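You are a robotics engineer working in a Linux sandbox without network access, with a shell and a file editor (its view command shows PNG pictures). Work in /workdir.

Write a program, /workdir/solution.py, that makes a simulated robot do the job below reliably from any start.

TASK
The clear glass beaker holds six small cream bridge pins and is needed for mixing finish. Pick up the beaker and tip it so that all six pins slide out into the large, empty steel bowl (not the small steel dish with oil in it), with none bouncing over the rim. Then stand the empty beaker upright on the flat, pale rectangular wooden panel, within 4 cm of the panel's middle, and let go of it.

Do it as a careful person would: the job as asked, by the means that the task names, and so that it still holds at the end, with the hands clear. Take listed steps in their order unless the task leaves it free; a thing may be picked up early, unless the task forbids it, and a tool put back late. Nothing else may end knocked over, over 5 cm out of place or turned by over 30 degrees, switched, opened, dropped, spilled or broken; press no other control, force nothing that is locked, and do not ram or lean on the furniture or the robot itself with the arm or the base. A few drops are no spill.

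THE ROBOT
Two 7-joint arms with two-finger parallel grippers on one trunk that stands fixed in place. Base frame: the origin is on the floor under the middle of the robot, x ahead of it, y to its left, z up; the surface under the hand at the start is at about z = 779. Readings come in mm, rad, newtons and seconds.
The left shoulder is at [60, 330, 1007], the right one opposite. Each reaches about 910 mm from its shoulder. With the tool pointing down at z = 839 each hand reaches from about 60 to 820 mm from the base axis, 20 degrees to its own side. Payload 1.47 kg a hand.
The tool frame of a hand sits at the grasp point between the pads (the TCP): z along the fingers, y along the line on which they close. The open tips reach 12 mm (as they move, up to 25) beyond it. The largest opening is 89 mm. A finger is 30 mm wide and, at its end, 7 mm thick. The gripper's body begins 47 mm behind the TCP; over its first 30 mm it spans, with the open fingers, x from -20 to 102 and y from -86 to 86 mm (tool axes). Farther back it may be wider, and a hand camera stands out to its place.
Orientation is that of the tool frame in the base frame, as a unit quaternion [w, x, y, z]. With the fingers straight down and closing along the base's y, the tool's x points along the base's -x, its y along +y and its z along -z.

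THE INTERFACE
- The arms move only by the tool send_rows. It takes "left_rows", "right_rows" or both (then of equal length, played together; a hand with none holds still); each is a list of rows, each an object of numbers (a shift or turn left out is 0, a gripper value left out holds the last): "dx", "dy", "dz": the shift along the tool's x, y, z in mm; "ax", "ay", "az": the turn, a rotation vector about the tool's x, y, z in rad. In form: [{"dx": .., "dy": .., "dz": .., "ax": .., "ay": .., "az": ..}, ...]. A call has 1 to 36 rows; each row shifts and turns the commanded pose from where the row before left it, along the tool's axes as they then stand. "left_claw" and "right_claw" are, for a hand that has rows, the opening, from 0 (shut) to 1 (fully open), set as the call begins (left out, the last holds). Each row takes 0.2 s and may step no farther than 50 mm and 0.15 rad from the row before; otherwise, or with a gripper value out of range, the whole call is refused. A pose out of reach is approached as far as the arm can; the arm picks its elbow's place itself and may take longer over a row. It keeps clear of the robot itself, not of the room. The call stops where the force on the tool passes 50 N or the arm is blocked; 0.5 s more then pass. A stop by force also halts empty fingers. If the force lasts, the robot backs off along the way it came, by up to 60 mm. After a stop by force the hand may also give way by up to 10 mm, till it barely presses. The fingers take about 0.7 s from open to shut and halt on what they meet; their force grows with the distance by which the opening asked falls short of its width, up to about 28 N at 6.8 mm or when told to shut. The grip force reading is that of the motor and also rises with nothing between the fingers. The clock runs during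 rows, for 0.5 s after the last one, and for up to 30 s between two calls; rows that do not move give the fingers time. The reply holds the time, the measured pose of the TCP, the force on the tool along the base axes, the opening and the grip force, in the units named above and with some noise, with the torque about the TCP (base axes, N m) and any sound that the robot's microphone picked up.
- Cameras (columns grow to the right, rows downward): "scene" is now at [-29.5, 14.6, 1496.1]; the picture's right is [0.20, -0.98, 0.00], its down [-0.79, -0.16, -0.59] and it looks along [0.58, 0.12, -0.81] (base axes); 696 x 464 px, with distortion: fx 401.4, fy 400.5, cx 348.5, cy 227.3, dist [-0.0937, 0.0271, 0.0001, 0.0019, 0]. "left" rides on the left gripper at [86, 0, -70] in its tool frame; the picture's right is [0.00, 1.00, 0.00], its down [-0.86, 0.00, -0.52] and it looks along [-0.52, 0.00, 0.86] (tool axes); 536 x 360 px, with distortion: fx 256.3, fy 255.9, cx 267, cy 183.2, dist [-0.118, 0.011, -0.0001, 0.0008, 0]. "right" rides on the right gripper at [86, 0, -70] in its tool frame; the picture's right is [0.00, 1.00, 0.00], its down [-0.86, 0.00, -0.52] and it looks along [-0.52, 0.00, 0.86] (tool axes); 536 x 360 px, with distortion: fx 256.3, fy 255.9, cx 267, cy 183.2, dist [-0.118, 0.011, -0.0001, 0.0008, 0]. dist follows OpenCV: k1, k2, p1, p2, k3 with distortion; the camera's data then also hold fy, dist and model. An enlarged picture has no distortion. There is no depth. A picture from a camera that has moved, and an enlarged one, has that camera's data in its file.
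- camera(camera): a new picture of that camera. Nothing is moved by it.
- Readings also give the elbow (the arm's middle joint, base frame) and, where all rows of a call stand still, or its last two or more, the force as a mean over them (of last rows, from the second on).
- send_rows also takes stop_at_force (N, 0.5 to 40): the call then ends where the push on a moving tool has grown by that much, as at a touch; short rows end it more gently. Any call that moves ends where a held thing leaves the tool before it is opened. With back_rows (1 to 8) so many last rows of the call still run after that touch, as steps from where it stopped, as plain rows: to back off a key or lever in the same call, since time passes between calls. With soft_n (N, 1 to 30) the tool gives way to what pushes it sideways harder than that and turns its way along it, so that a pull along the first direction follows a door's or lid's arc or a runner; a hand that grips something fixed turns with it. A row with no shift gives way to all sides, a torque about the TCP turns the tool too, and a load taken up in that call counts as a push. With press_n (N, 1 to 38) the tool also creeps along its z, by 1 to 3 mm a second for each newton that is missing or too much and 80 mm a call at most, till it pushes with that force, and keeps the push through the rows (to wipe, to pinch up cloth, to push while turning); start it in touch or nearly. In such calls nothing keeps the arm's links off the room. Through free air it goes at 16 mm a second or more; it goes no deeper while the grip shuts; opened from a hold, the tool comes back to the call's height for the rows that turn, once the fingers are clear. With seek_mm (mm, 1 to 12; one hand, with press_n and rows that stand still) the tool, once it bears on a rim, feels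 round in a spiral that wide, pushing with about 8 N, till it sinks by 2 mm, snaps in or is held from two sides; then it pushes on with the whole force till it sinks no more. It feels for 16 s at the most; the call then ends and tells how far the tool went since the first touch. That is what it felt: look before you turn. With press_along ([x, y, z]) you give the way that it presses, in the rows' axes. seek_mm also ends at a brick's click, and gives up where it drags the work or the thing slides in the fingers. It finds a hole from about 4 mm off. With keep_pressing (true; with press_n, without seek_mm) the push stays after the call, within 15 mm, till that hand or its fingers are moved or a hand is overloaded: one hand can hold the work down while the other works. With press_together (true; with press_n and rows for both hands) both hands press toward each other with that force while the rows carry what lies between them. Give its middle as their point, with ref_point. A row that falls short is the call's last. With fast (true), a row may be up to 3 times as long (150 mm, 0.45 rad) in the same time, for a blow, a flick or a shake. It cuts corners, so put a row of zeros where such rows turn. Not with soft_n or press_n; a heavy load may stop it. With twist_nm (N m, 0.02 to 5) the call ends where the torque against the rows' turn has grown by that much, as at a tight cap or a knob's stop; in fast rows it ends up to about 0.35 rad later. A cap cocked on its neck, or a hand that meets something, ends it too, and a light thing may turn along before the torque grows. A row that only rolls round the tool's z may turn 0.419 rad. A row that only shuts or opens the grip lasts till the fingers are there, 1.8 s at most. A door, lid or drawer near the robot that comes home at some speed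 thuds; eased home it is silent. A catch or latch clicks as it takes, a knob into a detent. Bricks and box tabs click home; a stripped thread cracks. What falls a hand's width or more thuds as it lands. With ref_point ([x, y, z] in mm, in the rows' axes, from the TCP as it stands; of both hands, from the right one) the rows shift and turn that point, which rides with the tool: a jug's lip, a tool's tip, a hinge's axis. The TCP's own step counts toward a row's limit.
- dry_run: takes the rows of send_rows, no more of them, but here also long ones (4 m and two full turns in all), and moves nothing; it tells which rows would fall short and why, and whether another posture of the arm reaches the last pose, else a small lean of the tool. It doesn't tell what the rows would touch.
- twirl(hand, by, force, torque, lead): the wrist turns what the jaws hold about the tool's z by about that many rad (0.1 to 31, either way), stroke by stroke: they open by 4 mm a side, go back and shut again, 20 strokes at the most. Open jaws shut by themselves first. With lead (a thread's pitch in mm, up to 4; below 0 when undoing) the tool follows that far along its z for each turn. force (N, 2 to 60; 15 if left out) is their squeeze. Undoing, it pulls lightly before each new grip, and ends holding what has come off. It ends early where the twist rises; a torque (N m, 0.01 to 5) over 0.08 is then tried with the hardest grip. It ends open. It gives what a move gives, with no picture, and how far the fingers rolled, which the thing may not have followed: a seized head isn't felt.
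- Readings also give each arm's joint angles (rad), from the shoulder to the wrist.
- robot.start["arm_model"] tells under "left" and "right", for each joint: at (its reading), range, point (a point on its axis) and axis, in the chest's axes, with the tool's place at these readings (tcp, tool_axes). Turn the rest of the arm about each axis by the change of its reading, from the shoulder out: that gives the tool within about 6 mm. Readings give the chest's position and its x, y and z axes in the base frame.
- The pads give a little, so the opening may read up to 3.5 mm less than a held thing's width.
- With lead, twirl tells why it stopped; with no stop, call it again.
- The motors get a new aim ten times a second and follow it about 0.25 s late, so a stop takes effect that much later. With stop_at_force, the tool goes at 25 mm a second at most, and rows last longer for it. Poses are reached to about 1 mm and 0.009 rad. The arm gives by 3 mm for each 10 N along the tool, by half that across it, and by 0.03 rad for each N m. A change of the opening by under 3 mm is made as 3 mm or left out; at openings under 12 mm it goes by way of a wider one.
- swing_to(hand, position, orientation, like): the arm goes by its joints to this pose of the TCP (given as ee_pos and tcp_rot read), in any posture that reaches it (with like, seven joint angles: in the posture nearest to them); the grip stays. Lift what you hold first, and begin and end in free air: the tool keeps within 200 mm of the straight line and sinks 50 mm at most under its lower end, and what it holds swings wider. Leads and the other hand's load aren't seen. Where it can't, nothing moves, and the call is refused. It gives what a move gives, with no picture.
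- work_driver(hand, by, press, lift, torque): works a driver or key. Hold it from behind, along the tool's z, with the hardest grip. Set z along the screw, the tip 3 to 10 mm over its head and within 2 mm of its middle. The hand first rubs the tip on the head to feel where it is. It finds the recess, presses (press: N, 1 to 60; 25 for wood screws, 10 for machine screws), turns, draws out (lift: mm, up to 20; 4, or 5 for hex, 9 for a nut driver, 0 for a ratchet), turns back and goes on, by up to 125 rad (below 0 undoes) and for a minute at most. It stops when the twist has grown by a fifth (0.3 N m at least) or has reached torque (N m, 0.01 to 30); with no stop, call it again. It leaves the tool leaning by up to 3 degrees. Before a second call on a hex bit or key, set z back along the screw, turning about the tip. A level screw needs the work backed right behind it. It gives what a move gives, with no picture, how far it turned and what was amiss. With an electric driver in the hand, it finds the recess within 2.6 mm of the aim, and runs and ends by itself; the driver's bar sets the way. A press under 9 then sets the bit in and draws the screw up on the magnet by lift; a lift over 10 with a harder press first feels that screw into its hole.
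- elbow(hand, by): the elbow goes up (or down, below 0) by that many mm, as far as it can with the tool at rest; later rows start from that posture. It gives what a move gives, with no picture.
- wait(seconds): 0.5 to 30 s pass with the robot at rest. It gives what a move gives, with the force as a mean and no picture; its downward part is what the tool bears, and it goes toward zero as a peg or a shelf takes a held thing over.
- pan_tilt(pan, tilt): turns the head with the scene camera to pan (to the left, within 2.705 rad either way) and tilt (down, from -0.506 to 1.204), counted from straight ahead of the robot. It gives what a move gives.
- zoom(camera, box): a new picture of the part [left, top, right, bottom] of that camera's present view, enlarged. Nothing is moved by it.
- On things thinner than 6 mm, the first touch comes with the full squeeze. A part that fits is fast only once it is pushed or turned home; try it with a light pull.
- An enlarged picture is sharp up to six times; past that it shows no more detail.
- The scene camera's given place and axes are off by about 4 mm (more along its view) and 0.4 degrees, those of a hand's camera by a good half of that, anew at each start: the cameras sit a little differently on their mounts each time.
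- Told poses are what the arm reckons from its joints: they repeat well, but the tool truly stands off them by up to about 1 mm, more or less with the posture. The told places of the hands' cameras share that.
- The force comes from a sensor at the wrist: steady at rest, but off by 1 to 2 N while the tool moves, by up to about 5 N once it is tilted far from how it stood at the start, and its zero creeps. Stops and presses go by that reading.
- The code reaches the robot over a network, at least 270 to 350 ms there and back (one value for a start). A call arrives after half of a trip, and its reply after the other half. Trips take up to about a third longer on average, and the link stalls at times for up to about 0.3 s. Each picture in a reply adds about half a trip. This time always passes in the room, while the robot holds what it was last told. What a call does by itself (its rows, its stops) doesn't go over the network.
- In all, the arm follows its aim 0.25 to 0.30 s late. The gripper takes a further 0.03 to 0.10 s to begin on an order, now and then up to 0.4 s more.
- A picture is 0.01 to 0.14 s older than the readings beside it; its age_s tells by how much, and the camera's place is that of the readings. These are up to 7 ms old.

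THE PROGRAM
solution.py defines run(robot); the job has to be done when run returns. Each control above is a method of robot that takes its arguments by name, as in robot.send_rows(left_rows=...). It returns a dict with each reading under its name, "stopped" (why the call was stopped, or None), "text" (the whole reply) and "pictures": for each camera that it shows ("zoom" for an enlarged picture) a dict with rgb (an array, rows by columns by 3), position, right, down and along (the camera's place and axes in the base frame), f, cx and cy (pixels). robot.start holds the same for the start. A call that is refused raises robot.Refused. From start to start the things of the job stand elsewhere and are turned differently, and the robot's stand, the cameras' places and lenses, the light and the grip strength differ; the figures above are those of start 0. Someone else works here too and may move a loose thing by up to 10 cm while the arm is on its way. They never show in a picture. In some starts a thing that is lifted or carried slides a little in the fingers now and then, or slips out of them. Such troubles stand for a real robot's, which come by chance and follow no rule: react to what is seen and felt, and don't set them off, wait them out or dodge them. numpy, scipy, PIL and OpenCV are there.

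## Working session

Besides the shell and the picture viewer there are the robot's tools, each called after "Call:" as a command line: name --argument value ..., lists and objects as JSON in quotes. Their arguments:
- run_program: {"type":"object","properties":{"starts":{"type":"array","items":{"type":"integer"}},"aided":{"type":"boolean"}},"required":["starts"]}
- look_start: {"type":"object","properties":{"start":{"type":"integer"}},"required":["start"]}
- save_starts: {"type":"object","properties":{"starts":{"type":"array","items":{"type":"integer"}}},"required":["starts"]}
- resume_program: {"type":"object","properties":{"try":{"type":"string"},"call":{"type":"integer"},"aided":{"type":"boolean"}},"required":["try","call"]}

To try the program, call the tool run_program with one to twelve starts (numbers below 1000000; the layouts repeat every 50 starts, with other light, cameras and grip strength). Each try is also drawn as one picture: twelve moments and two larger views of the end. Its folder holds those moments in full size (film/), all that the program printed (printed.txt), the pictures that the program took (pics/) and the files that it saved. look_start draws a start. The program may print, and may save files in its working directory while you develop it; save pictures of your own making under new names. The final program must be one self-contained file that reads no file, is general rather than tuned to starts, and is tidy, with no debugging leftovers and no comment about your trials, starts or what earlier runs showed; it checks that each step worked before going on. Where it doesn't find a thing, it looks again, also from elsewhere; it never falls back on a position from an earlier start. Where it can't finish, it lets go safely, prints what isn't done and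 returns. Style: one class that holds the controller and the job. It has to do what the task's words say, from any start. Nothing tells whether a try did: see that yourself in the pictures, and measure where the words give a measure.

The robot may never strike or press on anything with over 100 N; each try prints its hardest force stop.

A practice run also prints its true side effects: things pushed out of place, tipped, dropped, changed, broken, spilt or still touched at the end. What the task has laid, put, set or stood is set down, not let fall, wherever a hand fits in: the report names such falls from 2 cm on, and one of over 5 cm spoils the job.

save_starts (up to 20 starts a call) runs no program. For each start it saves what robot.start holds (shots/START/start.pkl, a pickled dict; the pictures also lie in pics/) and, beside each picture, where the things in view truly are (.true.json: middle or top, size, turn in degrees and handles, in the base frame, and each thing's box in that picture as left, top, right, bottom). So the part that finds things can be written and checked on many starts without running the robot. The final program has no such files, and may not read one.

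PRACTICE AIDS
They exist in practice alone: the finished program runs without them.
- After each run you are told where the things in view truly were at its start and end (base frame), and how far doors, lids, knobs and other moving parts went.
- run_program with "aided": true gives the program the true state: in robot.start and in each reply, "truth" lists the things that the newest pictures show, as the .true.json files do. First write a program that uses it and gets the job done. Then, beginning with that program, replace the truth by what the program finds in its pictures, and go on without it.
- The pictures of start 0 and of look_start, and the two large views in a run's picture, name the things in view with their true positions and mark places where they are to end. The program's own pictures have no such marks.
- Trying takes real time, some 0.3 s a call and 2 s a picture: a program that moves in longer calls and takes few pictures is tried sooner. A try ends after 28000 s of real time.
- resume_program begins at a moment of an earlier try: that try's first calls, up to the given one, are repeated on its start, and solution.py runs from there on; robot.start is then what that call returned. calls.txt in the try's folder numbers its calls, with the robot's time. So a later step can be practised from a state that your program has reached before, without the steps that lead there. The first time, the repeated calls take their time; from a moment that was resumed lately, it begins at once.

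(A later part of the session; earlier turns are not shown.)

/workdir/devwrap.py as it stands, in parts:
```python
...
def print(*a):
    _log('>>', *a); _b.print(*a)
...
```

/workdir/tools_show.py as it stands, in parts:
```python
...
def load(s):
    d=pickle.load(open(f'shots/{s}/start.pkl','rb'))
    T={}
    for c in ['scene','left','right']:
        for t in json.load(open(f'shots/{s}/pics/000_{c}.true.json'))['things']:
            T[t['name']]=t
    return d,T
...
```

```bash
cd /workdir && cat solution.py
```

```text
"""Tip the bridge pins from the beaker into the steel bowl, then stand the beaker on the panel.

The beaker is gripped from the side with the hand camera above it, so that the
camera sees its rim and contents all the time. It is tipped sideways, along the
bench, with the hand above it and the lip low over the bowl.

Lengths are in mm, the tilts of the pour in degrees and other angles in rad. Poses
are 4 x 4 matrices in the base frame and may come in stacks. The beaker's frame sits
in the middle of its foot, with z along its axis and x pointing away from the hand.
"""
import cv2
import numpy as np
from scipy.spatial.transform import Rotation

rad = np.radians
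inv = np.linalg.inv

BENCH = 779.0
BEAKER_R, BEAKER_H = 35.0, 94.0
BOTTOM_R, BOTTOM_H = 31.4, 3.0
BOWL_R, BOWL_H, PIN_LEVEL = 73.5, 42.0, 17.0
PANEL_L, PANEL_W, PANEL_H = 200.0, 110.0, 12.0
GRIP_HEIGHT, GRIP_PITCH = 53.0, rad(12)
CARRY_HEIGHT, CARRY_LEG = 45.0, 180.0
FIRM_GRIP = 10.0
PINS = 6
POUR_TILTS = (125, 132, 140)
ATTEMPTS = 14

WOOD_WARMTH = 0.57
OWN_BODY = 160.0    # what seems to lie at a smaller x than this is the robot itself
LEAST_FIT_STANDING, LEAST_FIT_HELD = 0.48, 0.35
SLIDE_MARGIN = 0.1  # how much better another pose in the fingers has to fit to count as a slide

# For each thing: the height and radius of its outline, the grid step of the search, the least score.
OUTLINES = {
    'beaker': (BEAKER_H, 36, 2.0, 0.38),
    'bowl': (BOWL_H, 76, 2.5, 0.52),
    'panel': (PANEL_H, 115, 3.5, 0.80),
}

# Balls (x, y, z, radius) in the tool frame that cover fingers, knuckles, body, camera and wrist.
HAND = np.array([
    (0, 42, 6, 12), (0, -42, 6, 12), (0, 45, -15, 15), (0, -45, -15, 15),
    (0, 68, -62, 18), (0, -68, -62, 18), (0, 22, -80, 34), (0, -22, -80, 34),
    (0, 15, -115, 38), (0, -15, -115, 38), (86, 0, -70, 22), (0, 0, -170, 42), (0, 0, -220, 44),
], float)

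# For each tilt in degrees: how far short of the bowl's middle the lip stays, and its height over the bench.
# At the first tilt the hand camera overlooks the bowl, with room below for a beaker that has slid down to its rim.
# From there the lip goes as low as the beaker's foot, which overhangs the bowl's surroundings, and the hand camera,
# which nears the far rim, allow.
LOOK_TILT = 55
LIP_TILT = (LOOK_TILT, 65, 85, 95, 105, 115, 125, 145)
LIP_SHORT = (60, 20, 20, 20, 20, 20, 20, 20)
LIP_HEIGHT = (220, 135, 92, 76, 59, 49, 54, 84)


def shift(x=0.0, y=0.0, z=0.0):
    x, y, z = np.broadcast_arrays(x, y, z)
    pose = np.tile(np.eye(4), x.shape + (1, 1))
    pose[..., :3, 3] = np.stack([x, y, z], -1)
    return pose


def turn(axis, angle):
    x, y, z = np.eye(3)['xyz'.index(axis)] if isinstance(axis, str) else axis
    cross = np.array([[0, -z, y, 0], [z, 0, -x, 0], [-y, x, 0, 0], [0, 0, 0, 0]])
    angle = np.asarray(angle, float)[..., None, None]
    return np.eye(4) + np.sin(angle) * cross + (1 - np.cos(angle)) * (cross @ cross)


def rotvec(pose):
    flat = Rotation.from_matrix(pose[..., :3, :3].reshape(-1, 3, 3)).as_rotvec()
    return flat.reshape(pose.shape[:-2] + (3,))


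def place(pose, points):
    """Points given in the frame of a pose, or of each pose of a stack, in the base frame."""
    return np.asarray(points, float) @ np.swapaxes(pose[..., :3, :3], -1, -2) + pose[..., None, :3, 3]


def between(keys, mm, angle):
    """Poses that lead from the first key pose through the others in bounded steps."""
    keys = np.broadcast_arrays(*keys)
    poses = []
    for a, b in zip(keys, keys[1:]):
        way, spin = b[..., :3, 3] - a[..., :3, 3], rotvec(inv(a) @ b)
        need = max(np.linalg.norm(way, axis=-1).max() / mm, np.linalg.norm(spin, axis=-1).max() / angle)
        for t in np.linspace(0, 1, max(1, int(np.ceil(need))) + 1)[1:]:
            pose = a.copy()
            pose[..., :3, 3] += t * way
            part = Rotation.from_rotvec(t * spin.reshape(-1, 3)).as_matrix()
            pose[..., :3, :3] = a[..., :3, :3] @ part.reshape(spin.shape + (3,))
            poses.append(pose)
    return poses


def bearing(vector):
    return np.arctan2(vector[..., 1], vector[..., 0])


def grid(*axes):
    return [values.ravel() for values in np.meshgrid(*axes, indexing='ij')]


def circle(count):
    angle = np.arange(count) * 2 * np.pi / count
    return np.c_[np.cos(angle), np.sin(angle), np.zeros(count)]


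def project(pic, points):
    """Pixel places of base frame points; far outside the picture for those it cannot show."""
    ray = np.asarray(points, float) - pic['position']
    depth = np.maximum(ray @ pic['along'], 1e-3)
    x, y = ray @ pic['right'] / depth, ray @ pic['down'] / depth
    r2 = x * x + y * y
    k1, k2, p1, p2, k3 = pic.get('dist', np.zeros(5))
    gain = 1 + r2 * (k1 + r2 * (k2 + r2 * k3))
    u = pic['f'] * (x * gain + 2 * p1 * x * y + p2 * (r2 + 2 * x * x)) + pic['cx']
    v = pic.get('fy', pic['f']) * (y * gain + p1 * (r2 + 2 * y * y) + 2 * p2 * x * y) + pic['cy']
    return np.where((r2 < 2.6)[..., None], np.stack([u, v], -1), -1e4).astype(np.float32)


def sample(image, pixels):
    """Values of an image at a two-dimensional array of pixel places, and which of them lie in it."""
    u, v = pixels[..., 0], pixels[..., 1]
    seen = (u > 1) & (u < image.shape[1] - 2) & (v > 1) & (v < image.shape[0] - 2)
    return cv2.remap(image, u, v, cv2.INTER_LINEAR), seen


def tones(rgb):
    """Log brightness, warmth (red over blue) and yellowness (green over red) of colours."""
    red, green, blue = np.moveaxis(np.log(rgb.astype(np.float32) + 4), -1, 0)
    return green, red - blue, green - red


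def woody(light, warm):
    return (warm > 0.25) & (warm < 0.85) & (light > 4.3)


def overhead(pic, centre, height, cells, step):
    """Tones of a picture laid on a level plane: rows run along x, columns along y."""
    offsets = np.arange(-cells, cells + 1) * step
    x, y = np.meshgrid(centre[0] + offsets, centre[1] + offsets, indexing='ij')
    distance = np.linalg.norm(np.r_[centre, BENCH + height] - pic['position'])
    blur = max(0.5, 0.45 * step * pic['f'] / distance)
    image = cv2.GaussianBlur(pic['rgb'].astype(np.float32), (0, 0), blur)
    rgb, seen = sample(image, project(pic, np.dstack([x, y, np.full_like(x, BENCH + height)])))
    light, warm, yellow = tones(rgb)
    return light, warm - pic.get('cast', 0), yellow, seen & (x > OWN_BODY)


def colour_cast(pic):
    """How much warmer than its usual colour the bench's wood looks to a camera."""
    light, warm, _, seen = overhead(pic, np.array([500.0, -100.0]), 0, 50, 6.0)
    bright = warm[seen & (light > 4.4)]
    return float(np.clip(np.percentile(bright, 70) - WOOD_WARMTH, -0.3, 0.3)) if bright.size > 200 else 0.0


class BeakerJob:
    def __init__(self, robot):
        self.robot = robot
        self.state = robot.start
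        self.hand = self.next_hand = 'right'
        self.arms = {hand: self.read_arm(hand) for hand in ('left', 'right')}
        self.lenses = {camera: dict(pic, cast=colour_cast(pic)) for camera, pic in robot.start['pictures'].items()}
        self.mounts = {hand: inv(self.tool(hand)) @ self.camera_pose(self.lenses[hand]) for hand in self.arms}
        self.places = {}
        self.front = None
        self.side_grip = shift(-4, 0, GRIP_HEIGHT) @ turn('y', np.pi / 2 + GRIP_PITCH) @ turn('z', np.pi)
        self.grip = None        # the tool's pose in the beaker's frame, while it is held
        self.rest = None        # the pose in which the beaker last stood, while the hand is at work on it
        self.way = None         # the way of pouring, while the beaker is over the bowl
        self.tilts = list(POUR_TILTS)
        self.counted = 0        # the number of pins seen in the bowl

    # ---- Moving ----

    def command(self, name, **arguments):
        self.state = getattr(self.robot, name)(**arguments)
        return self.state

    def other_hand(self):
        return 'left' if self.hand == 'right' else 'right'

    def reading(self, name, hand=None):
        return np.array(self.state[f'{hand or self.hand}_{name}'], float)

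    def tool(self, hand=None):
        pose = shift(*self.reading('ee_pos', hand))
        pose[:3, :3] = Rotation.from_quat(np.roll(self.reading('tcp_rot', hand), -1)).as_matrix()
        return pose

    def move(self, keys, mm=30.0, angle=0.11, hand=None, **options):
        """Leads the tool through key poses; tells whether it arrived."""
        hand = hand or self.hand
        poses = [self.tool(hand)]
        poses += between(poses + list(keys), mm, angle)
        steps = [inv(a) @ b for a, b in zip(poses, poses[1:])]
        names = ('dx', 'dy', 'dz', 'ax', 'ay', 'az')
        rows = [dict(zip(names, np.r_[step[:3, 3], rotvec(step)].tolist())) for step in steps]
        for first in range(0, len(rows), 36):
            if self.command('send_rows', **{f'{hand}_rows': rows[first:first + 36]}, **options)['stopped']:
                return False
        miss = inv(self.tool(hand)) @ poses[-1]
        return np.linalg.norm(miss[:3, 3]) < 5 and np.linalg.norm(rotvec(miss)) < 0.05

    def lead(self, keys, **options):
        if not self.move(keys, **options):
            raise RuntimeError('the hand did not get through')

    def set_claw(self, opening):
        self.command('send_rows', **{f'{self.hand}_rows': [{}] * 5, f'{self.hand}_claw': opening})

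    def swing(self, pose, joints, hand=None):
        quaternion = np.roll(Rotation.from_matrix(pose[:3, :3]).as_quat(), 1)
        self.command('swing_to', hand=hand or self.hand, position=pose[:3, 3].tolist(),
                     orientation=quaternion.tolist(), like=np.asarray(joints).tolist())
        if self.state['stopped']:
            raise RuntimeError('the arm did not get through')

    def park(self, hand):
        """Takes an empty hand up and out to its own side, with the fingers down."""
        shoulder = self.arms[hand]['points'][0]
        aside = shift(*(shoulder + [250, np.sign(shoulder[1]) * 130, 220])) @ turn('y', np.pi)
        if self.tool(hand)[2, 2] < -0.99:
            self.move([aside], mm=45, hand=hand)
        else:
            self.swing(aside, self.arms[hand]['joints'], hand)

    # ---- Foreseeing the arm's posture ----

    def read_arm(self, hand):
        model = self.robot.start['arm_model'][hand]
        chest = shift(*self.robot.start['chest position'])
        chest[:3, :3] = np.transpose(self.robot.start['chest axes'])
        tool = shift(*model['tcp'])
        tool[:3, :3] = Rotation.from_matrix(np.transpose(model['tool_axes'])).as_matrix()
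        axes = model['axis'] @ chest[:3, :3].T
        return {'joints': np.array(model['at']), 'limits': np.transpose(model['range']), 'tool': chest @ tool,
                'points': place(chest, model['point']), 'axes': axes / np.linalg.norm(axes, axis=1, keepdims=True)}

    def forward(self, joints):
        """Tool pose, joint places and joint axes for each row of joint angles."""
        arm = self.arms[self.hand]
        chain = np.tile(np.eye(4), (len(joints), 1, 1))
        points, axes = [], []
        for point, axis, change in zip(arm['points'], arm['axes'], (joints - arm['joints']).T):
            points.append(chain[:, :3, :3] @ point + chain[:, :3, 3])
            axes.append(chain[:, :3, :3] @ axis)
            chain = chain @ shift(*point) @ turn(axis, change) @ shift(*-point)
        return chain @ arm['tool'], np.stack(points, 1), np.stack(axes, 1)

    def reach(self, joints, goal, rounds):
        """Joint angles that reach the goal by the least change, as the arm does, and the miss in mm."""
        for left in range(rounds, -1, -1):
            tool, points, axes = self.forward(joints)
            error = np.c_[(goal[..., :3, 3] - tool[:, :3, 3]) / 1000, rotvec(goal @ inv(tool))]
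            if left == 0:
                return joints, np.linalg.norm(error * np.repeat([1000, 200], 3), axis=1)
            effect = np.concatenate([np.cross(axes, tool[:, None, :3, 3] - points) / 1000, axes], 2)
            normal = np.swapaxes(effect, 1, 2) @ effect + 1e-4 * np.eye(6)
            change = (effect @ np.linalg.solve(normal, error[..., None]))[..., 0]
            change /= np.maximum(1, 2 * np.abs(change).max(1, keepdims=True))
            joints = np.clip(joints + change, *self.arms[self.hand]['limits'])

    def postures(self, goals):
        """Elbow-up postures that reach the goals, and the index of the goal that each reaches."""
        shoulder = self.arms[self.hand]['points'][0]
        inward = -np.sign(shoulder[1]) * bearing(place(goals, [[0, 0, -250]])[:, 0] - shoulder)
        index, swivel = grid(np.arange(len(goals)), np.linspace(-0.9, 0.9, 5))
        seeds = np.tile([0, 0.55, 0, 2.1, 2.0, 1.1, -2.5], (len(index), 1))
        seeds[:, 0], seeds[:, 2] = inward[index] + swivel, -swivel
        joints, miss = self.reach(seeds, goals[index], 25)
        return joints[miss < 1], index[miss < 1]

    def clearance(self, joints):
        """The arm's room from bench and bowl, and from where tall things may stand behind and beside the bowl."""
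        tool, points, axes = self.forward(joints)
        wrist, elbow, pivot = points[:, 5], points[:, 3], axes[:, 5]
        links = [wrist + 45 * pivot, wrist - 45 * pivot] + [wrist + t * (elbow - wrist) for t in (0.3, 0.55, 0.8, 1)]
        balls = np.concatenate([place(tool, HAND[:, :3]), np.stack(links, 1)], 1)
        radii = np.r_[HAND[:, 3], 55, 55, 75, 60, 55, 70]
        bowl = self.upright(self.places['bowl'], 0, self.front)
        back, left, up = np.moveaxis(place(inv(bowl), balls), -1, 0)

        def block(*gaps):
            return np.linalg.norm(np.maximum(gaps, 0), axis=0) + np.minimum(np.max(gaps, 0), 0)

        known = np.minimum(up, block(np.hypot(back, left) - BOWL_R, up - BOWL_H))
        unknown = np.min([block(BOWL_R - back, up - 330), block(left + BOWL_R, -90 - back, up - 75),
                          block(left + BOWL_R + 60, -90 - back, up - 130)], 0)
        return (known - radii).min(1), (unknown - radii).min(1)

    def strain(self, joints, keys):
        """How near each route comes to any limit (0 is easy, above 3 unfit), and its last posture."""
        low, high = self.arms[self.hand]['limits']
        worst = 0
        for goal in between(keys, 45, 0.2):
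            before = joints
            joints, miss = self.reach(joints, goal, 3)
            known, unknown = self.clearance(joints)
            worst = np.maximum(worst, np.c_[
                miss / 1.5,
                (0.35 - np.minimum(joints - low, high - joints).min(1)) / 0.3,
                np.minimum((0.6 - joints[:, 5]) / 0.4, 2),
                np.maximum(joints[:, 3] - 2.5, 0.95 - joints[:, 3]) / 0.4,
                (np.abs(joints - before).max(1) - 0.25) / 0.3,
                (14 - known) / 5,
                np.minimum((15 - unknown) / 20, 1.3 - unknown / 300)])
        return np.linalg.norm(worst, axis=1), joints

    # ---- Seeing ----

    @staticmethod
    def camera_pose(pic):
        pose = shift(*pic['position'])
        pose[:3, :3] = np.c_[pic['right'], pic['down'], pic['along']]
< truncated lines 320-503 >
..., 32)
        x, y = (np.indices((65, 65)) - 32) * 0.5
        along = np.abs([x * np.cos(angle) + y * np.sin(angle) for angle in rad(np.arange(0, 180, 7.5))])
        across = np.roll(along, 12, 0)
        bars = (along < 13) & (across < 1.6)
        for count in range(PINS):
            fits = np.array([cv2.filter2D(cream, -1, bar / bar.sum())[32:-32, 32:-32] for bar in bars])
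            if fits.max() < 0.36:
                return count
            k, i, j = np.unravel_index(fits.argmax(), fits.shape)
            cream[i:i + 65, j:j + 65] *= (along[k] > 15) | (across[k] > 3.2)
        return PINS

    # ---- The beaker in the hand ----

    def beaker(self):
        return self.tool() @ inv(self.grip)

    def holding(self):
        return self.grip is not None and self.reading('opening') > 1.5 * BEAKER_R

    def check_grip(self):
        """Sees how the beaker sits in the fingers now; tells whether that is still a good grip."""
        pic, ideal = self.picture(self.hand), self.tool() @ inv(self.side_grip)
        unmoved = self.fit_beaker(pic, self.beaker(), [(-2, 2), (-2, 2), (-2, 2), (0, 0)])[0]
        score, seen = self.fit_beaker(pic, ideal, [(-14, 14), (-2, 2), (-56, 40), rad([-57, 21])])
        if score > max(LEAST_FIT_HELD, unmoved + SLIDE_MARGIN):
            self.grip = inv(seen @ shift(y=-(inv(ideal) @ seen)[1, 3])) @ self.tool()
        ahead, _, up = self.grip[:3, 3] - self.side_grip[:3, 3]
        seated = abs(ahead) < 10 and abs(up) < 18 and abs(rotvec(self.grip @ inv(self.side_grip))[1]) < rad(15)
        return score > LEAST_FIT_HELD and seated and self.reading('finger_force') > FIRM_GRIP

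    def carry(self, beakers, firmly=False, **options):
        """Leads the held beaker through poses and sees that it is still held, firmly if that is asked."""
        arrived = self.move([pose @ self.grip for pose in beakers], **{'mm': 24, 'angle': 0.08, **options})
        if not self.holding():
            raise RuntimeError('the beaker has slipped out of the fingers')
        if not arrived:
            raise RuntimeError('the beaker could not be carried where it should go')
        if not self.check_grip() and firmly:
            raise RuntimeError('the beaker has slid in the fingers')

    def travel(self, goal, firmly=False):
        """Carries the beaker a long way leg by leg, so that a slide is seen before it sweeps over other things."""
        for pose in between([self.beaker(), goal], CARRY_LEG, np.pi):
            self.carry([pose], firmly)

    @staticmethod
    def upright(spot, height, heading):
        return shift(spot[0], spot[1], BENCH + height) @ turn('z', heading)

    def beside(self, beaker, back, up):
        """The tool's pose on its way to the grip of a standing beaker."""
        return beaker @ shift(-back, 0, up) @ self.side_grip

    def tipped(self, degrees, way):
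        """The beaker tilted over the bowl; way is the pour's heading, the hand's lean and the lip's side offset."""
        heading, lean, aside = way
        short, height = (np.interp(degrees, LIP_TILT, table) for table in (LIP_SHORT, LIP_HEIGHT))
        lip = self.upright(self.places['bowl'], height, heading) @ shift(-short, aside)
        return lip @ turn('y', rad(degrees)) @ shift(-BEAKER_R, 0, -BEAKER_H) @ turn('z', -lean)

    def pour_ways(self):
        return np.array(grid(self.front + rad([90, 75, 105]), rad([12, 24, 0, 36]), [15, 6]))

    def pour_route(self, lifted, way):
        """Key poses of the beaker through the pour. It sets out untilted, to land on its foot if it should slip."""
        tipped = [self.tipped(tilt, way) for tilt in LIP_TILT[:-1]]
        return [shift(*(tipped[0] - lifted)[..., :3, 3].T / 3) @ lifted] + tipped

    def side_headings(self, spot):
        shoulder = self.arms[self.hand]['points'][0]
        return bearing(spot - shoulder[:2]) - np.sign(shoulder[1]) * rad(np.arange(0, 111, 10.0))

    # ---- Choosing the easiest way ----

    def give_over(self, deed):
        """Gives up a step that this arm cannot do; once the pins are out, the other arm tries next."""
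        if self.poured():
            self.next_hand = self.other_hand()
        raise RuntimeError(f'the {self.hand} arm cannot {deed}')

    def plan_grip(self):
        """The heading and posture for the grip from which the rest of the job is easiest."""
        headings = self.side_headings(self.places['beaker'])
        joints, index = self.postures(self.beside(self.upright(self.places['beaker'], 0, headings), 80, 190))
        if not len(joints):
            self.give_over('reach the beaker')
        beakers = self.upright(self.places['beaker'], 0, headings[index])
        route = [self.beside(beakers, back, up) for back, up in ((80, 190), (80, 8), (0, 0), (0, CARRY_HEIGHT))]
        strain, lifted = self.strain(joints, route)
        best = np.argsort(strain, kind='stable')[:12]
        if not self.poured():
            ways = self.pour_ways()
            grips, way = grid(best, np.arange(ways.shape[1]))
            start = beakers[grips] @ shift(z=CARRY_HEIGHT)
            pour = [poses @ self.side_grip for poses in [start] + self.pour_route(start, ways[:, way])]
            further = self.strain(lifted[grips], pour)[0].reshape(len(best), -1).min(1)
            best = best[np.argsort(np.hypot(strain[best], further), kind='stable')]
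        if strain[best[0]] > 3:
            self.give_over('grip the beaker')
        return headings[index[best[0]]], joints[best[0]]

    def easiest(self, route, deed):
        """The index of the easiest among routes of the held beaker, given as a stack of poses for each key."""
        joints = np.tile(self.reading('joint angles'), (len(route[0]), 1))
        strain = self.strain(joints, [self.tool()] + [poses @ self.grip for poses in route])[0]
        if strain.min() > 3:
            self.give_over(deed)
        return strain.argmin()

    def plan_pour(self):
        ways = self.pour_ways()
        return ways[:, self.easiest(self.pour_route(self.beaker(), ways), 'pour')]

    def plan_stand(self):
        beakers = self.upright(self.places['panel'], PANEL_H, self.side_headings(self.places['panel']))
        route = [beakers @ shift(-back, 0, up) for back, up in ((0, CARRY_HEIGHT), (0, 0), (80, 8), (80, 100))]
        return beakers[self.easiest(route, 'reach the panel')]

    # ---- The job ----

    def poured(self):
        return self.counted == PINS or not self.tilts

    def survey(self):
        """Makes sure of the things' places and of the way that the bench runs."""
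        self.hand = self.next_hand
        for thing in ('beaker', 'panel') if self.poured() else ('beaker', 'bowl', 'panel'):
            self.locate(thing)
        self.park(self.other_hand())
        self.face(np.r_[np.mean(list(self.places.values()), 0), BENCH])
        if self.front is None:
            self.front = self.bench_direction(self.lenses['scene'])

    def see_standing(self, guess, span, rise):
        """The pose of the standing beaker near a guess, as the hand camera sees it."""
        ranges = [(-span, span), (-span, span), (-rise, rise), (0, 0)]
        score, seen = self.fit_beaker(self.picture(self.hand), guess, ranges)
        if score < LEAST_FIT_STANDING:
            raise RuntimeError('the beaker does not stand where it should')
        self.places['beaker'] = seen[:2, 3]
        seen[2, 3] = BENCH + (PANEL_H if seen[2, 3] - BENCH > PANEL_H / 2 else 0)
        return seen

    def pick_up(self):
        """Grips the standing beaker from the side and lifts it."""
        heading, joints = self.plan_grip()
        planned = self.upright(self.places['beaker'], 0, heading)
        self.swing(self.beside(planned, 80, 190), joints)
        self.rest = planned
        self.lead([self.beside(planned, 80, 110)])
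        if not self.look_near('beaker', [self.hand]):
            self.retreat()
            del self.places['beaker']
            raise RuntimeError('the beaker is not where it seemed to be')
        if np.linalg.norm(self.places['beaker'] - planned[:2, 3]) > 25:
            raise RuntimeError('the beaker has been moved')
        self.rest = self.see_standing(self.upright(self.places['beaker'], PANEL_H / 2, heading), 16, 12)
        for back, up, span in ((80, 8, 30), (35, 0, 8), (0, 0, 6)):
            self.lead([self.beside(self.rest, back, up)], mm=5, stop_at_force=6)
            self.rest = self.see_standing(self.rest, span, 12)
        self.set_claw(0.0)
        self.grip = inv(self.rest) @ self.tool()
        self.grip[1, 3] = 0
        self.rest = self.beaker()
        if not self.holding():
            raise RuntimeError('the fingers have missed the beaker')
        self.carry([self.rest @ shift(z=CARRY_HEIGHT)], firmly=True, mm=6)

    def overlook_bowl(self):
        """Brings the beaker, tilted a little, to where the hand camera overlooks the bowl."""
        for _ in range(3):
            aim, self.way = self.places['bowl'], self.plan_pour()
            for pose in self.pour_route(self.beaker(), self.way)[:2]:
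                self.travel(pose, firmly=True)
            if not self.look_near('bowl', [self.hand, 'scene']):
                break
            if np.linalg.norm(self.places['bowl'] - aim) < 20:
                return
        raise RuntimeError('the bowl has been moved')

    def tip(self, first, last, **options):
        passed = sorted((tilt for tilt in LIP_TILT if (tilt - first) * (last - tilt) > 0), reverse=last < first)
        self.carry([self.tipped(tilt, self.way) for tilt in (first, *passed, last)], **options)

    def pour(self):
        """Tips the pins into the bowl, farther if not all of them are seen there, and comes back upright."""
        while not self.poured():
            self.overlook_bowl()
            aim = self.places['bowl']
            self.tip(LOOK_TILT, 85, firmly=True, mm=10, angle=0.04)
            stays = self.look_near('bowl', [self.hand]) and np.linalg.norm(self.places['bowl'] - aim) < 20
            self.places['bowl'] = aim
            if not stays:
                raise RuntimeError('the bowl has been moved')
            self.tip(85, 98, firmly=True, mm=5, angle=0.022)
            steepest = self.tilts.pop(0)
            self.tip(98, steepest, mm=5, angle=0.022)
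            self.tip(steepest, LOOK_TILT, mm=12, angle=0.06)
            self.look_near('bowl', [self.hand])
            self.counted = self.count_pins()
        if self.way is not None:
            self.come_back()

    def come_back(self):
        """Brings the beaker upright over the place where it stood, by way of the pour's first pose if it is tipped."""
        tilt = np.degrees(np.arccos(min(1, self.beaker()[2, 2])))
        if self.way is not None and tilt > LOOK_TILT + 5:
            self.tip(tilt, LOOK_TILT, mm=12, angle=0.06)
        self.way = None
        self.travel(self.rest @ shift(z=CARRY_HEIGHT))

    def stand_on_panel(self):
        """Stands the beaker on the middle of the panel and lets go."""
        self.look_near('panel', ['scene', self.other_hand()])
        for _ in range(3):
            goal = self.plan_stand()
            self.travel(goal @ shift(z=CARRY_HEIGHT - PANEL_H))
            if not self.look_near('panel', [self.other_hand(), 'scene']):
                break
            if np.linalg.norm(self.places['panel'] - goal[:2, 3]) < 15:
                goal[:2, 3] = (goal[:2, 3] + self.places['panel']) / 2
                return self.put_down(goal)
        raise RuntimeError('the panel has been moved')

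    def put_down(self, goal):
        """Lowers the beaker till it is felt to stand, and lets go."""
        self.carry([goal @ shift(z=np.clip(self.beaker()[2, 3] - goal[2, 3], 5, 15))], mm=8)
        self.rest = goal
        for _ in range(3):
            self.move([goal @ shift(z=-18) @ self.grip], mm=1.5, stop_at_force=3)
            self.check_grip()
            if self.beaker()[2, 3] < goal[2, 3] + 8:
                break
        self.let_go()

    def let_go(self):
        self.places['beaker'] = self.beaker()[:2, 3]
        self.set_claw(1.0)
        self.grip = None

    def draw_back(self):
        """Draws open fingers that are at the beaker's height out from round it."""
        back = 80 - np.linalg.norm(self.tool()[:2, 3] - self.places['beaker'])
        if back > 5 and self.tool()[2, 3] < BENCH + BEAKER_H + 30:
            self.lead([self.tool() @ shift(z=-back)], mm=12)

    def inspect(self):
        """Sees that the beaker stands upright near the middle of the panel."""
        self.draw_back()
        self.lead([self.beside(self.rest, 80, 12)], mm=12)
        beaker = self.see_standing(self.rest, 30, 16)
        self.retreat()
        self.locate('panel')
        if np.linalg.norm(beaker[:2, 3] - self.places['panel']) > 30:
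            raise RuntimeError('the beaker stands too far from the middle of the panel')

    def retreat(self):
        """Puts a held beaker back where it stood and takes the hand up and clear."""
        if self.rest is None:
            return
        if self.holding():
            self.check_grip()
            if np.linalg.norm(self.beaker()[:2, 3] - self.rest[:2, 3]) > 30:
                self.come_back()
            self.put_down(self.rest)
        elif self.grip is not None:
            self.let_go()
        self.draw_back()
        self.move([shift(z=max(0, BENCH + 243 - self.tool()[2, 3])) @ self.tool()])
        if self.way is not None:
            self.move([self.beside(self.rest, 80, 190)])
        self.rest = self.way = None

    def give_up(self):
        """Lowers a beaker that cannot be taken back till it rests on what is below, and lets go there."""
        self.move([shift(z=BENCH - 18 - self.beaker()[2, 3]) @ self.tool()], mm=4, stop_at_force=4)
        self.let_go()
        self.move([self.tool() @ shift(z=-80), shift(z=150) @ self.tool() @ shift(z=-80)], mm=12, stop_at_force=15)

    def attempt(self, *steps):
        """Takes steps in turn, up to the first that fails; tells whether all of them worked."""
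        try:
            for step in steps:
                step()
        except (RuntimeError, self.robot.Refused) as trouble:
            print(f'Setback: {trouble}.')
            return False
        return True

    def run(self):
        steps = (self.retreat, self.survey, self.pick_up, self.pour, self.stand_on_panel, self.inspect)
        standing = any(self.attempt(*steps) for _ in range(ATTEMPTS))
        if not self.attempt(self.retreat) and self.grip is not None:
            self.attempt(self.give_up)
        if self.counted < PINS:
            print(f'Not done: {self.counted} of the {PINS} pins were seen in the bowl.')
        if not standing:
            print('Not done: the beaker does not stand on the middle of the panel.')
        if self.counted == PINS and standing:
            print('Done: the pins lie in the bowl and the beaker stands on the panel.')


def run(robot):
    BeakerJob(robot).run()
```

View /workdir/pics/a.png

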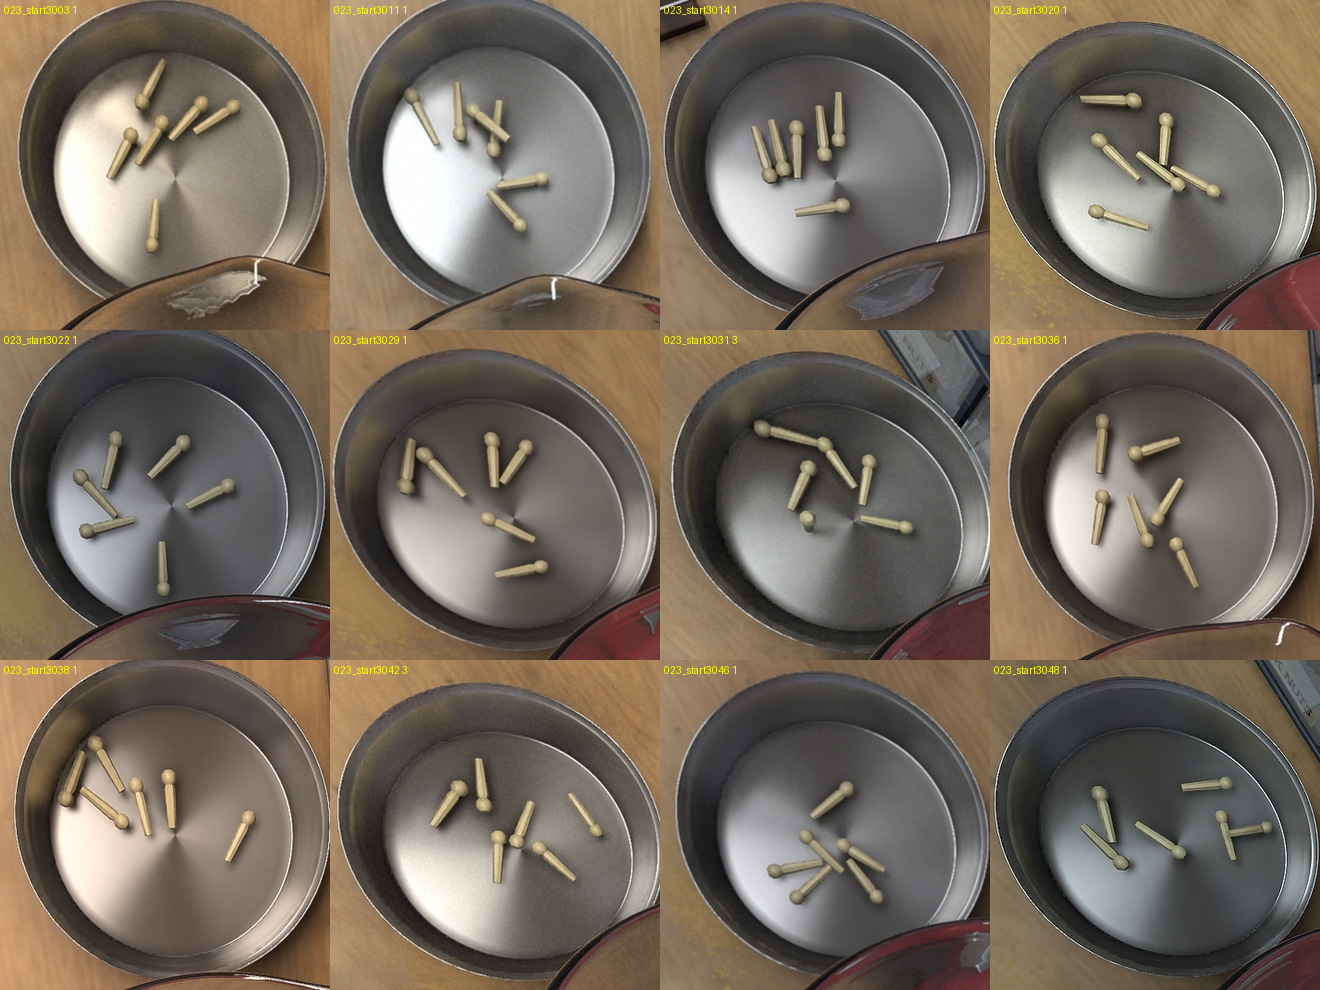

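```bash
cd /workdir && sed -n 318,520p solution.py; cat runs/023_start3031/printed.txt; ls runs/023_start3031/pics | grep zoom; tail -n 100 runs/023_start3031/calls.txt | cut -c1-140
```

```text
        pose = shift(*pic['position'])
        pose[:3, :3] = np.c_[pic['right'], pic['down'], pic['along']]
        return pose

    def picture(self, camera):
        pic = self.robot.camera(camera=camera)['pictures'][camera]
        self.lenses[camera] = dict(pic, cast=self.lenses[camera]['cast'])
        return self.lenses[camera]

    def close_up(self, camera, point, radius):
        """An enlarged picture of the space round a point, or None if the camera doesn't face it."""
        lens = dict(self.lenses[camera])
        if camera in self.mounts:
            pose = self.tool(camera) @ self.mounts[camera]
            lens.update(zip(('right', 'down', 'along', 'position'), pose[:3].T))
        size = np.array(lens['rgb'].shape[1::-1])
        middle = project(lens, point)
        if np.any(middle < 0) or np.any(middle > size):
            return None
        half = radius * lens['f'] / ((point - lens['position']) @ lens['along'])
        box = np.r_[np.maximum(middle - half, 0), np.minimum(middle + half, size)]
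        pic = self.robot.zoom(camera=camera, box=[int(edge) for edge in box])['pictures']['zoom']
        return dict(pic, cast=lens['cast'])

    def face(self, point):
        way = point - self.lenses['scene']['position']
        tilt = min(1.2, np.arctan2(-way[2], np.hypot(*way[:2])))
        self.command('pan_tilt', pan=float(bearing(way)), tilt=float(tilt))
        self.picture('scene')

    @staticmethod
    def match(pic, thing, centre, reach):
        """The score and place of the best fit of a thing's top outline within reach of a centre."""
        height, radius, step, _ = OUTLINES[thing]
        cells, pad = int(reach / step), int((radius + 10) / step) + 2
        light, warm, yellow, seen = overhead(pic, centre, height, cells + pad, step)
        grey = np.clip((0.38 - warm) / 0.2, 0, 1) * (light > 3.2)
        wood = woody(light, warm)
        pale = (light + 4 * yellow) * wood

        def at(image, offset):
            i, j = np.round(offset[:2] / step).astype(int) + pad
            return image[i:i + 2 * cells + 1, j:j + 2 * cells + 1]

        def evidence(point, inner, outer):
            if thing == 'beaker':
                dark = (np.minimum(at(light, inner), at(light, outer)) - at(light, point)) / 0.15
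                return np.clip(dark, -0.3, 1) * (1 - at(grey, inner) * (1 - at(grey, outer)))
            if thing == 'bowl':
                border = np.minimum(np.abs(at(light, inner) - at(light, outer)), 0.4)
                return np.minimum(at(grey, inner), at(grey, 0.6 * point)) * np.maximum(1 - at(grey, outer), border)
            paler = np.clip((at(pale, inner) - at(pale, outer)) / 0.2, -0.5, 1)
            return paler * at(wood, inner) * at(wood, 0.7 * point)

        if thing == 'panel':
            sides = [(x, s, 0, 0, s, 0) for s in (1, -1) for x in np.linspace(-0.9, 0.9, 10)]
            ends = [(s, y, 0, s, 0, 0) for s in (1, -1) for y in np.linspace(-0.8, 0.8, 8)]
            edge = np.array(sides + ends) * [PANEL_L / 2, PANEL_W / 2, 1, 1, 1, 1]
            yaws = turn('z', rad(np.arange(0, 180, 4)))
            shapes = list(zip(place(yaws, edge[:, :3]), place(yaws, edge[:, 3:])))
        else:
            shapes = [(circle(48) * (BEAKER_R if thing == 'beaker' else BOWL_R), circle(48))]
        score = 0
        for points, normals in shapes:
            total, count = np.zeros((2, 2 * cells + 1, 2 * cells + 1), np.float32)
            for point, gap in zip(points, normals * (4 if thing == 'beaker' else 5)):
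                shown = at(seen, point - gap) & at(seen, point + gap)
                total += evidence(point, point - gap, point + gap) * shown
                count += shown
            score = np.maximum(score, total / np.maximum(count, 0.75 * len(points)))
        cell = np.indices(score.shape).reshape(2, -1).T
        near = np.linalg.norm(cell - cell[score.argmax()], axis=1) * step < 12
        return float(score.max()), centre + (cell[near & (score.ravel() >= score.max() - 0.04)].mean(0) - cells) * step

    def look_near(self, thing, cameras, reach=130):
        """Looks for a thing round its last place with one camera after another; tells whether it was seen.

        A thing that is partly hidden still counts as seen if it fits best where it was before.
        """
        height, radius, _, least = OUTLINES[thing]
        point, confirmed = np.r_[self.places[thing], BENCH + height], False
        for camera in cameras:
            if camera in self.arms and np.linalg.norm(self.tool(camera)[:3, 3] - point) < 260:
                pic = self.picture(camera)
            else:
                pic = self.close_up(camera, point, reach + radius)
            if pic is not None:
                score, spot = self.match(pic, thing, point[:2], reach)
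                if score >= least:
                    self.places[thing] = spot
                    return True
                confirmed |= reach > 100 and score > 0.7 * least and np.linalg.norm(spot - point[:2]) < 12
        return confirmed

    def search(self, thing):
        """Searches each camera's latest picture for a thing and confirms the best fits in enlarged ones."""
        ahead = np.array([500.0, -50.0])
        fits = [(*self.match(pic, thing, ahead, 800), camera) for camera, pic in self.lenses.items()]
        for score, spot, camera in sorted(fits, key=lambda fit: -fit[0]):
            if score > 0.8 * OUTLINES[thing][3]:
                self.places[thing] = spot
                if self.look_near(thing, [camera], 30):
                    return True
        self.places.pop(thing, None)
        return False

    def locate(self, thing):
        """Finds a thing; if it is not in view, with the hands aside and the head turning along the bench."""
        if self.look_near(thing, ['scene', 'left', 'right']) if thing in self.places else self.search(thing):
            return
        for hand in self.arms:
            self.park(hand)
            self.picture(hand)
        for heading in (-0.2, -0.9, 0.5):
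            self.face(place(turn('z', heading), [[550, 0, BENCH]])[0])
            if self.search(thing):
                return
        raise RuntimeError(f'the {thing} cannot be found')

    def bench_direction(self, pic):
        """The direction that leads into the bench, from the longest straight border of its wood."""
        light, warm, _, seen = overhead(pic, self.places['beaker'], 0, 200, 3.0)
        border = cv2.morphologyEx(woody(light, warm).astype(np.uint8), cv2.MORPH_GRADIENT, np.ones((3, 3)))
        lines = cv2.HoughLines(border * cv2.erode(seen.astype(np.uint8), np.ones((9, 9))), 1, rad(1), 60)
        toward = bearing(self.places['beaker'])
        if lines is None:
            return toward
        return toward + (np.pi / 4 - lines[0, 0, 1] - toward) % (np.pi / 2) - np.pi / 4

    @staticmethod
    def fit_beaker(pic, guess, ranges):
        """The score and pose of the beaker near a guess, from its rim and bottom in a close picture.

        The ranges hold its least and greatest shift along its x, y and z and turn about the line between the pads.
        Two turns fit the rim alike, so the bottom decides; it only counts where it cannot be taken for the rim.
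        """
        light = cv2.GaussianBlur(tones(pic['rgb'])[0], (0, 0), 0.8)
        slope_u, slope_v = cv2.Sobel(light, -1, 1, 0, scale=1 / 8), cv2.Sobel(light, -1, 0, 1, scale=1 / 8)
        edges = np.dstack([slope_u ** 2 - slope_v ** 2, 2 * slope_u * slope_v, slope_u ** 2 + slope_v ** 2])
        ring = circle(40)
        arc = ring[ring[:, 0] > -0.5]
        outline = np.r_[ring * BEAKER_R + [0, 0, BEAKER_H], arc * BOTTOM_R + [0, 0, BOTTOM_H]]
        onward = outline + np.cross([0, 0, 1], np.r_[ring, arc])
        rim, bottom = slice(len(ring)), slice(len(ring), None)

        def poses(x, y, z, pitch):
            return guess @ shift(z=GRIP_HEIGHT) @ turn('y', pitch) @ shift(x, y, z - GRIP_HEIGHT)

        def scores(trials, directions):
            stack = poses(*trials.T)
            pixels = project(pic, place(stack, outline))
            along = project(pic, place(stack, onward)) - pixels
            normal = along[..., ::-1] * [1, -1] / (np.linalg.norm(along, axis=-1, keepdims=True) + 1e-6)
            found, seen = sample(directions, pixels)
            u, v = np.moveaxis(normal, -1, 0)
            edge = (found[..., 0] * (u * u - v * v) + found[..., 1] * 2 * u * v) * seen
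            sight = place(inv(stack), [pic['position']]) - outline
            gap = normal[:, rim] * (1.5 + 2.2 * pic['f'] / np.linalg.norm(sight[:, rim], axis=-1, keepdims=True))
            on, inner, outer = (sample(light, np.float32(pixels[:, rim] + k * gap))[0] for k in (0, 1, -1))
            dark = np.tanh(np.maximum(np.minimum(inner, outer) - on, -0.1) / 0.35) * seen[:, rim]
            crossing = outline[bottom] + sight[:, bottom] * (BEAKER_H - BOTTOM_H) / sight[:, bottom, 2:]
            radius = np.linalg.norm(crossing[..., :2], axis=-1)
            apart = (np.abs(radius - BEAKER_R) > 8) | ((crossing * arc).sum(-1) < 0.5 * radius)
            fit = edge[:, rim].mean(1) + dark.mean(1) + 0.85 * (edge[:, bottom] * apart).mean(1)
            return fit / 2.7 - 0.05 * trials[:, 3] ** 2

        steps = np.array([2, 2, 2, rad(3)]) * (np.ptp(ranges, axis=1) > 0)
        axes = [np.arange(low, high + 1e-6, step or 1) for (low, high), step in zip(ranges, steps)]
        trials, around = np.transpose(grid(*axes)), np.transpose(grid(*[np.arange(-2, 3)] * 4))
        for blur in (2.5, 1.5, 1.0, 1.0):
            smooth = cv2.GaussianBlur(edges, (0, 0), blur)
            directions = smooth[..., :2] / (smooth[..., 2:] + 1e-4)
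            score = np.concatenate([scores(trials[i:i + 8000], directions) for i in range(0, len(trials), 8000)])
            best, steps = trials[np.argsort(-score)[:30]], steps / 2
            trials = np.unique(np.concatenate(best[:, None] + steps * around).round(5), axis=0)
        return float(score.max()), poses(*best[0])

    def count_pins(self):
        """The number of pins on the bowl's floor: bars of a colour that is warmer than the steel."""
        pic = self.close_up(self.hand, np.r_[self.places['bowl'], BENCH + PIN_LEVEL], 80) or self.picture(self.hand)
        light, warm, _, seen = overhead(pic, self.places['bowl'], PIN_LEVEL, 130, 0.5)
        floor = seen & (np.hypot(*np.indices(light.shape) - 130) < 130)
        cream = np.clip((warm - np.median(warm[floor]) - 0.12) / 0.1, 0, 1) * floor
        if cream.max() < 1:
            return 0
        cream = np.pad(cream * np.clip(1 + (light - np.percentile(light[cream == 1], 90)) / 1.3, 0, 1), 32)
        x, y = (np.indices((65, 65)) - 32) * 0.5
        along = np.abs([x * np.cos(angle) + y * np.sin(angle) for angle in rad(np.arange(0, 180, 7.5))])
        across = np.roll(along, 12, 0)
        bars = (along < 13) & (across < 1.6)
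        for count in range(PINS):
            fits = np.array([cv2.filter2D(cream, -1, bar / bar.sum())[32:-32, 32:-32] for bar in bars])
            if fits.max() < 0.36:
                return count
            k, i, j = np.unravel_index(fits.argmax(), fits.shape)
            cream[i:i + 65, j:j + 65] *= (along[k] > 15) | (across[k] > 3.2)
        return PINS

    # ---- The beaker in the hand ----

    def beaker(self):
        return self.tool() @ inv(self.grip)

Not done: 5 of the 6 pins were seen in the bowl.
001_zoom.json
001_zoom.png
002_zoom.json
002_zoom.png
003_zoom.json
003_zoom.png
048_zoom.json
048_zoom.png
070_zoom.json
070_zoom.png
090_zoom.json
090_zoom.png
098_zoom.json
098_zoom.png
102_zoom.json
102_zoom.png
103_zoom.json
103_zoom.png
115_zoom.json
115_zoom.png
1 0.9 s zoom
2 1.7 s zoom
3 4.1 s zoom
4 6.8 s send_rows
5 8.2 s pan_tilt
6 8.5 s camera
7 12.0 s swing_to
8 13.5 s send_rows
9 13.8 s camera
10 14.3 s camera
11 19.7 s send_rows
12 20.0 s camera
13 23.5 s send_rows
14 23.9 s camera
15 26.4 s send_rows
16 26.7 s camera
17 29.3 s send_rows
18 31.8 s send_rows
19 32.1 s camera
20 36.2 s send_rows
21 36.6 s camera
22 40.8 s send_rows
23 41.2 s camera
24 45.6 s send_rows
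25 45.9 s camera
26 47.9 s camera
27 52.7 s send_rows
28 53.0 s camera
29 55.0 s camera
30 58.4 s send_rows
31 58.7 s camera
32 66.4 s send_rows
33 66.8 s camera
34 74.7 s send_rows
35 75.0 s camera
36 77.0 s camera
37 77.4 s zoom
38 79.9 s send_rows
39 80.2 s camera
40 82.8 s send_rows
41 83.1 s camera
42 85.0 s camera
43 89.9 s send_rows
44 90.2 s camera
45 92.2 s camera
46 95.7 s send_rows
47 96.1 s camera
48 104.4 s send_rows
49 104.8 s camera
50 113.5 s send_rows
51 113.8 s camera
52 115.8 s camera
53 116.3 s zoom
54 118.8 s send_rows
55 119.2 s camera
56 122.0 s send_rows
57 122.4 s camera
58 124.2 s camera
59 129.0 s send_rows
60 129.3 s camera
61 131.3 s camera
62 134.8 s send_rows
63 135.1 s camera
64 144.8 s send_rows
65 145.1 s camera
66 154.1 s send_rows
67 154.4 s camera
68 156.5 s camera
69 157.0 s zoom
70 160.9 s send_rows
71 161.2 s camera
72 165.0 s send_rows
73 165.4 s camera
74 169.3 s send_rows
75 169.6 s camera
76 171.6 s zoom
77 174.2 s send_rows
78 174.6 s camera
79 176.7 s zoom
80 177.3 s zoom
81 179.0 s send_rows
82 179.3 s camera
83 184.1 s send_rows
84 184.4 s camera
85 188.0 s send_rows
86 190.3 s send_rows
87 191.4 s send_rows
88 191.7 s camera
89 194.3 s send_rows
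90 194.6 s zoom
```

```bash
cd /workdir && cat mont.py; cat runs/023_start3042/printed.txt; ls runs/023_start3042/pics | grep 'zoom.png'; python3 - <<'E'
import glob,json
for r in ('3031','3042'):
    Z=[f for f in sorted(glob.glob('runs/023_start%s/pics/*_zoom.json'%r)) if json.load(open(f))['position'][2]<1200 and json.load(open(f))['along'][2]<-0.85 and json.load(open(f))['position'][1]<-100]
    print(Z)
E
```

```text
import sys,glob
from PIL import Image, ImageDraw
def mont(fs,out,cols=3,w=536):
    ims=[Image.open(f).convert('RGB') for f in fs]
    ims=[i.resize((w,int(i.height*w/i.width))) for i in ims]
    h=max(i.height for i in ims); rows=(len(ims)+cols-1)//cols
    W=Image.new('RGB',(w*cols,h*rows))
    for k,(i,f) in enumerate(zip(ims,fs)):
        ImageDraw.Draw(i).text((3,3),'/'.join(f.split('/')[-3:]),fill=(255,255,0)); W.paste(i,((k%cols)*w,(k//cols)*h))
    W.save(out)
if __name__=='__main__':
    mont(sys.argv[3:],'/workdir/pics/a.png',int(sys.argv[1]),int(sys.argv[2]))
Done: the pins lie in the bowl and the beaker stands on the panel.
001_zoom.png
002_zoom.png
003_zoom.png
048_zoom.png
057_zoom.png
063_zoom.png
064_zoom.png
076_zoom.png
['runs/023_start3031/pics/048_zoom.json', 'runs/023_start3031/pics/070_zoom.json', 'runs/023_start3031/pics/090_zoom.json']
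['runs/023_start3042/pics/001_zoom.json', 'runs/023_start3042/pics/002_zoom.json', 'runs/023_start3042/pics/048_zoom.json']
```

```bash
cd /workdir && python3 mont.py 3 520 runs/023_start3031/pics/{048,070,090}_zoom.png; cat devwrap.py | head -60
```

```text
# ---- development wrapper ----
import builtins as _b, pickle as _pk
np.set_printoptions(precision=1, suppress=True, linewidth=220)
_NAMES = {'beaker': 'mixing beaker', 'bowl': 'steel parts dish', 'panel': 'spruce panel'}
_LOG = open('log.txt', 'w')
def _log(*a):
    t = ' '.join(map(str, a)); _LOG.write(t + '\n'); _LOG.flush()
def print(*a):
    _log('>>', *a); _b.print(*a)
class _Spy:
    def __init__(s, r):
        s.r = r; s.start = r.start; s.Refused = r.Refused; s.T = {}; s.n = 0; s.pins = []; s.note(r.start)
    def note(s, rep):
        s.fresh = set()
        for t in rep.get('truth') or []:
            if t['name'] in _NAMES.values():
                old = s.T.get(t['name'])
                if old and (t['name'] != 'mixing beaker' or s.job.grip is None) and np.linalg.norm(np.subtract(old['centre'], t['centre'])) > 6:
                    print('   !! MOVED #%d' % s.n, t['name'], old['centre'], t['centre'], t['tilt'])
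                s.T[t['name']] = t; s.fresh.add(t['name'])
        s.pins = [t['centre'] for t in rep.get('truth') or [] if t['name'] == 'bridge pin']
    def __getattr__(s, name):
        def f(**k):
            s.n += 1
            try: rep = getattr(s.r, name)(**k)
            except s.Refused as e:
                print('   !! REFUSED', name, e); raise
            s.note(rep)
            if 'time' in rep:
                h = 'left' if 'left_rows' in k or k.get('hand') == 'left' else 'right'
                extra = [l[:150] for l in rep['text'].split('\n') if not l.startswith(('left_', 'right_', 'chest', 'head', 'time', 'right joints', 'left joints', 'stopped in'))]
                b = s.T.get('mixing beaker') if 'mixing beaker' in s.fresh else None
                _log('#%d %.0fs %s %s n%d' % (s.n, rep['time'], name, h[0], len(k.get(h + '_rows', []))), [round(x) for x in rep[h + '_ee_pos']], [round(x, 2) for x in rep[h + '_joint angles']], 'F', rep[h + '_contact_force'], 'op', rep[h + '_opening'], rep[h + '_finger_force'],
                      (b['centre'], b['tilt']) if b else '', ('STOP ' + str(rep['stopped'])[:90]) if rep['stopped'] else '')
                if rep['stopped'] and k.get('stop_at_force') != 3: print('   !! STOP #%d' % s.n, str(rep['stopped'])[:120])
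                if extra: print('   !! #%d' % s.n, extra)
            return rep
        return f
class _Dev(BeakerJob):
    def match(self, pic, thing, centre, reach, *a, **k):
        r = BeakerJob.match(pic, thing, centre, reach, *a, **k); t = self.robot.T.get(_NAMES[thing])
        _log('     match #%d' % self.robot.n, thing, 'reach', reach, '%.2f' % r[0], r[1], 'err', r[1] - t['centre'][:2] if t else '')
        return r
    def fit_beaker(self, pic, guess, ranges):
        sc, B = BeakerJob.fit_beaker(pic, guess, ranges); t = self.robot.T.get('mixing beaker')
        if ranges[0][1] == 2: _log('     unmoved #%d %.2f' % (self.robot.n, sc)); return sc, B
        c = place(B, [[0, 0, 47.5]])[0]
        rel = self.side_grip @ inv(self.tool()) @ B
        _log('     rim #%d %.2f' % (self.robot.n, sc), 'in hand', place(rel, [[0, 0, GRIP_HEIGHT]])[0] - [0, 0, GRIP_HEIGHT], 'pitch %.1f' % np.degrees(rotvec(rel)[1]), 'tilt %.1f' % np.degrees(np.arccos(np.clip(B[2, 2], -1, 1))), 'err', (c - t['centre'], t['tilt']) if t else '')
        self.fits.append(dict(n=self.robot.n, pos=pic['position'], guess=guess, ranges=ranges, truth=t, score=sc, B=B)); _pk.dump(self.fits, open('fits.pkl', 'wb'))
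        return sc, B
    def check_grip(self):
        g = self.grip; r = BeakerJob.check_grip(self)
        if self.grip is not g: print('   !! slid #%d' % self.robot.n, self.side_grip[:3, 3] - self.grip[:3, 3], '%.0f deg' % -np.degrees(rotvec(self.grip @ inv(self.side_grip))[1]))
        return r
    def count_pins(self):
        n = BeakerJob.count_pins(self); _log('     count', n, self.robot.pins)
        if n != PINS: print('   !! count', n)
```

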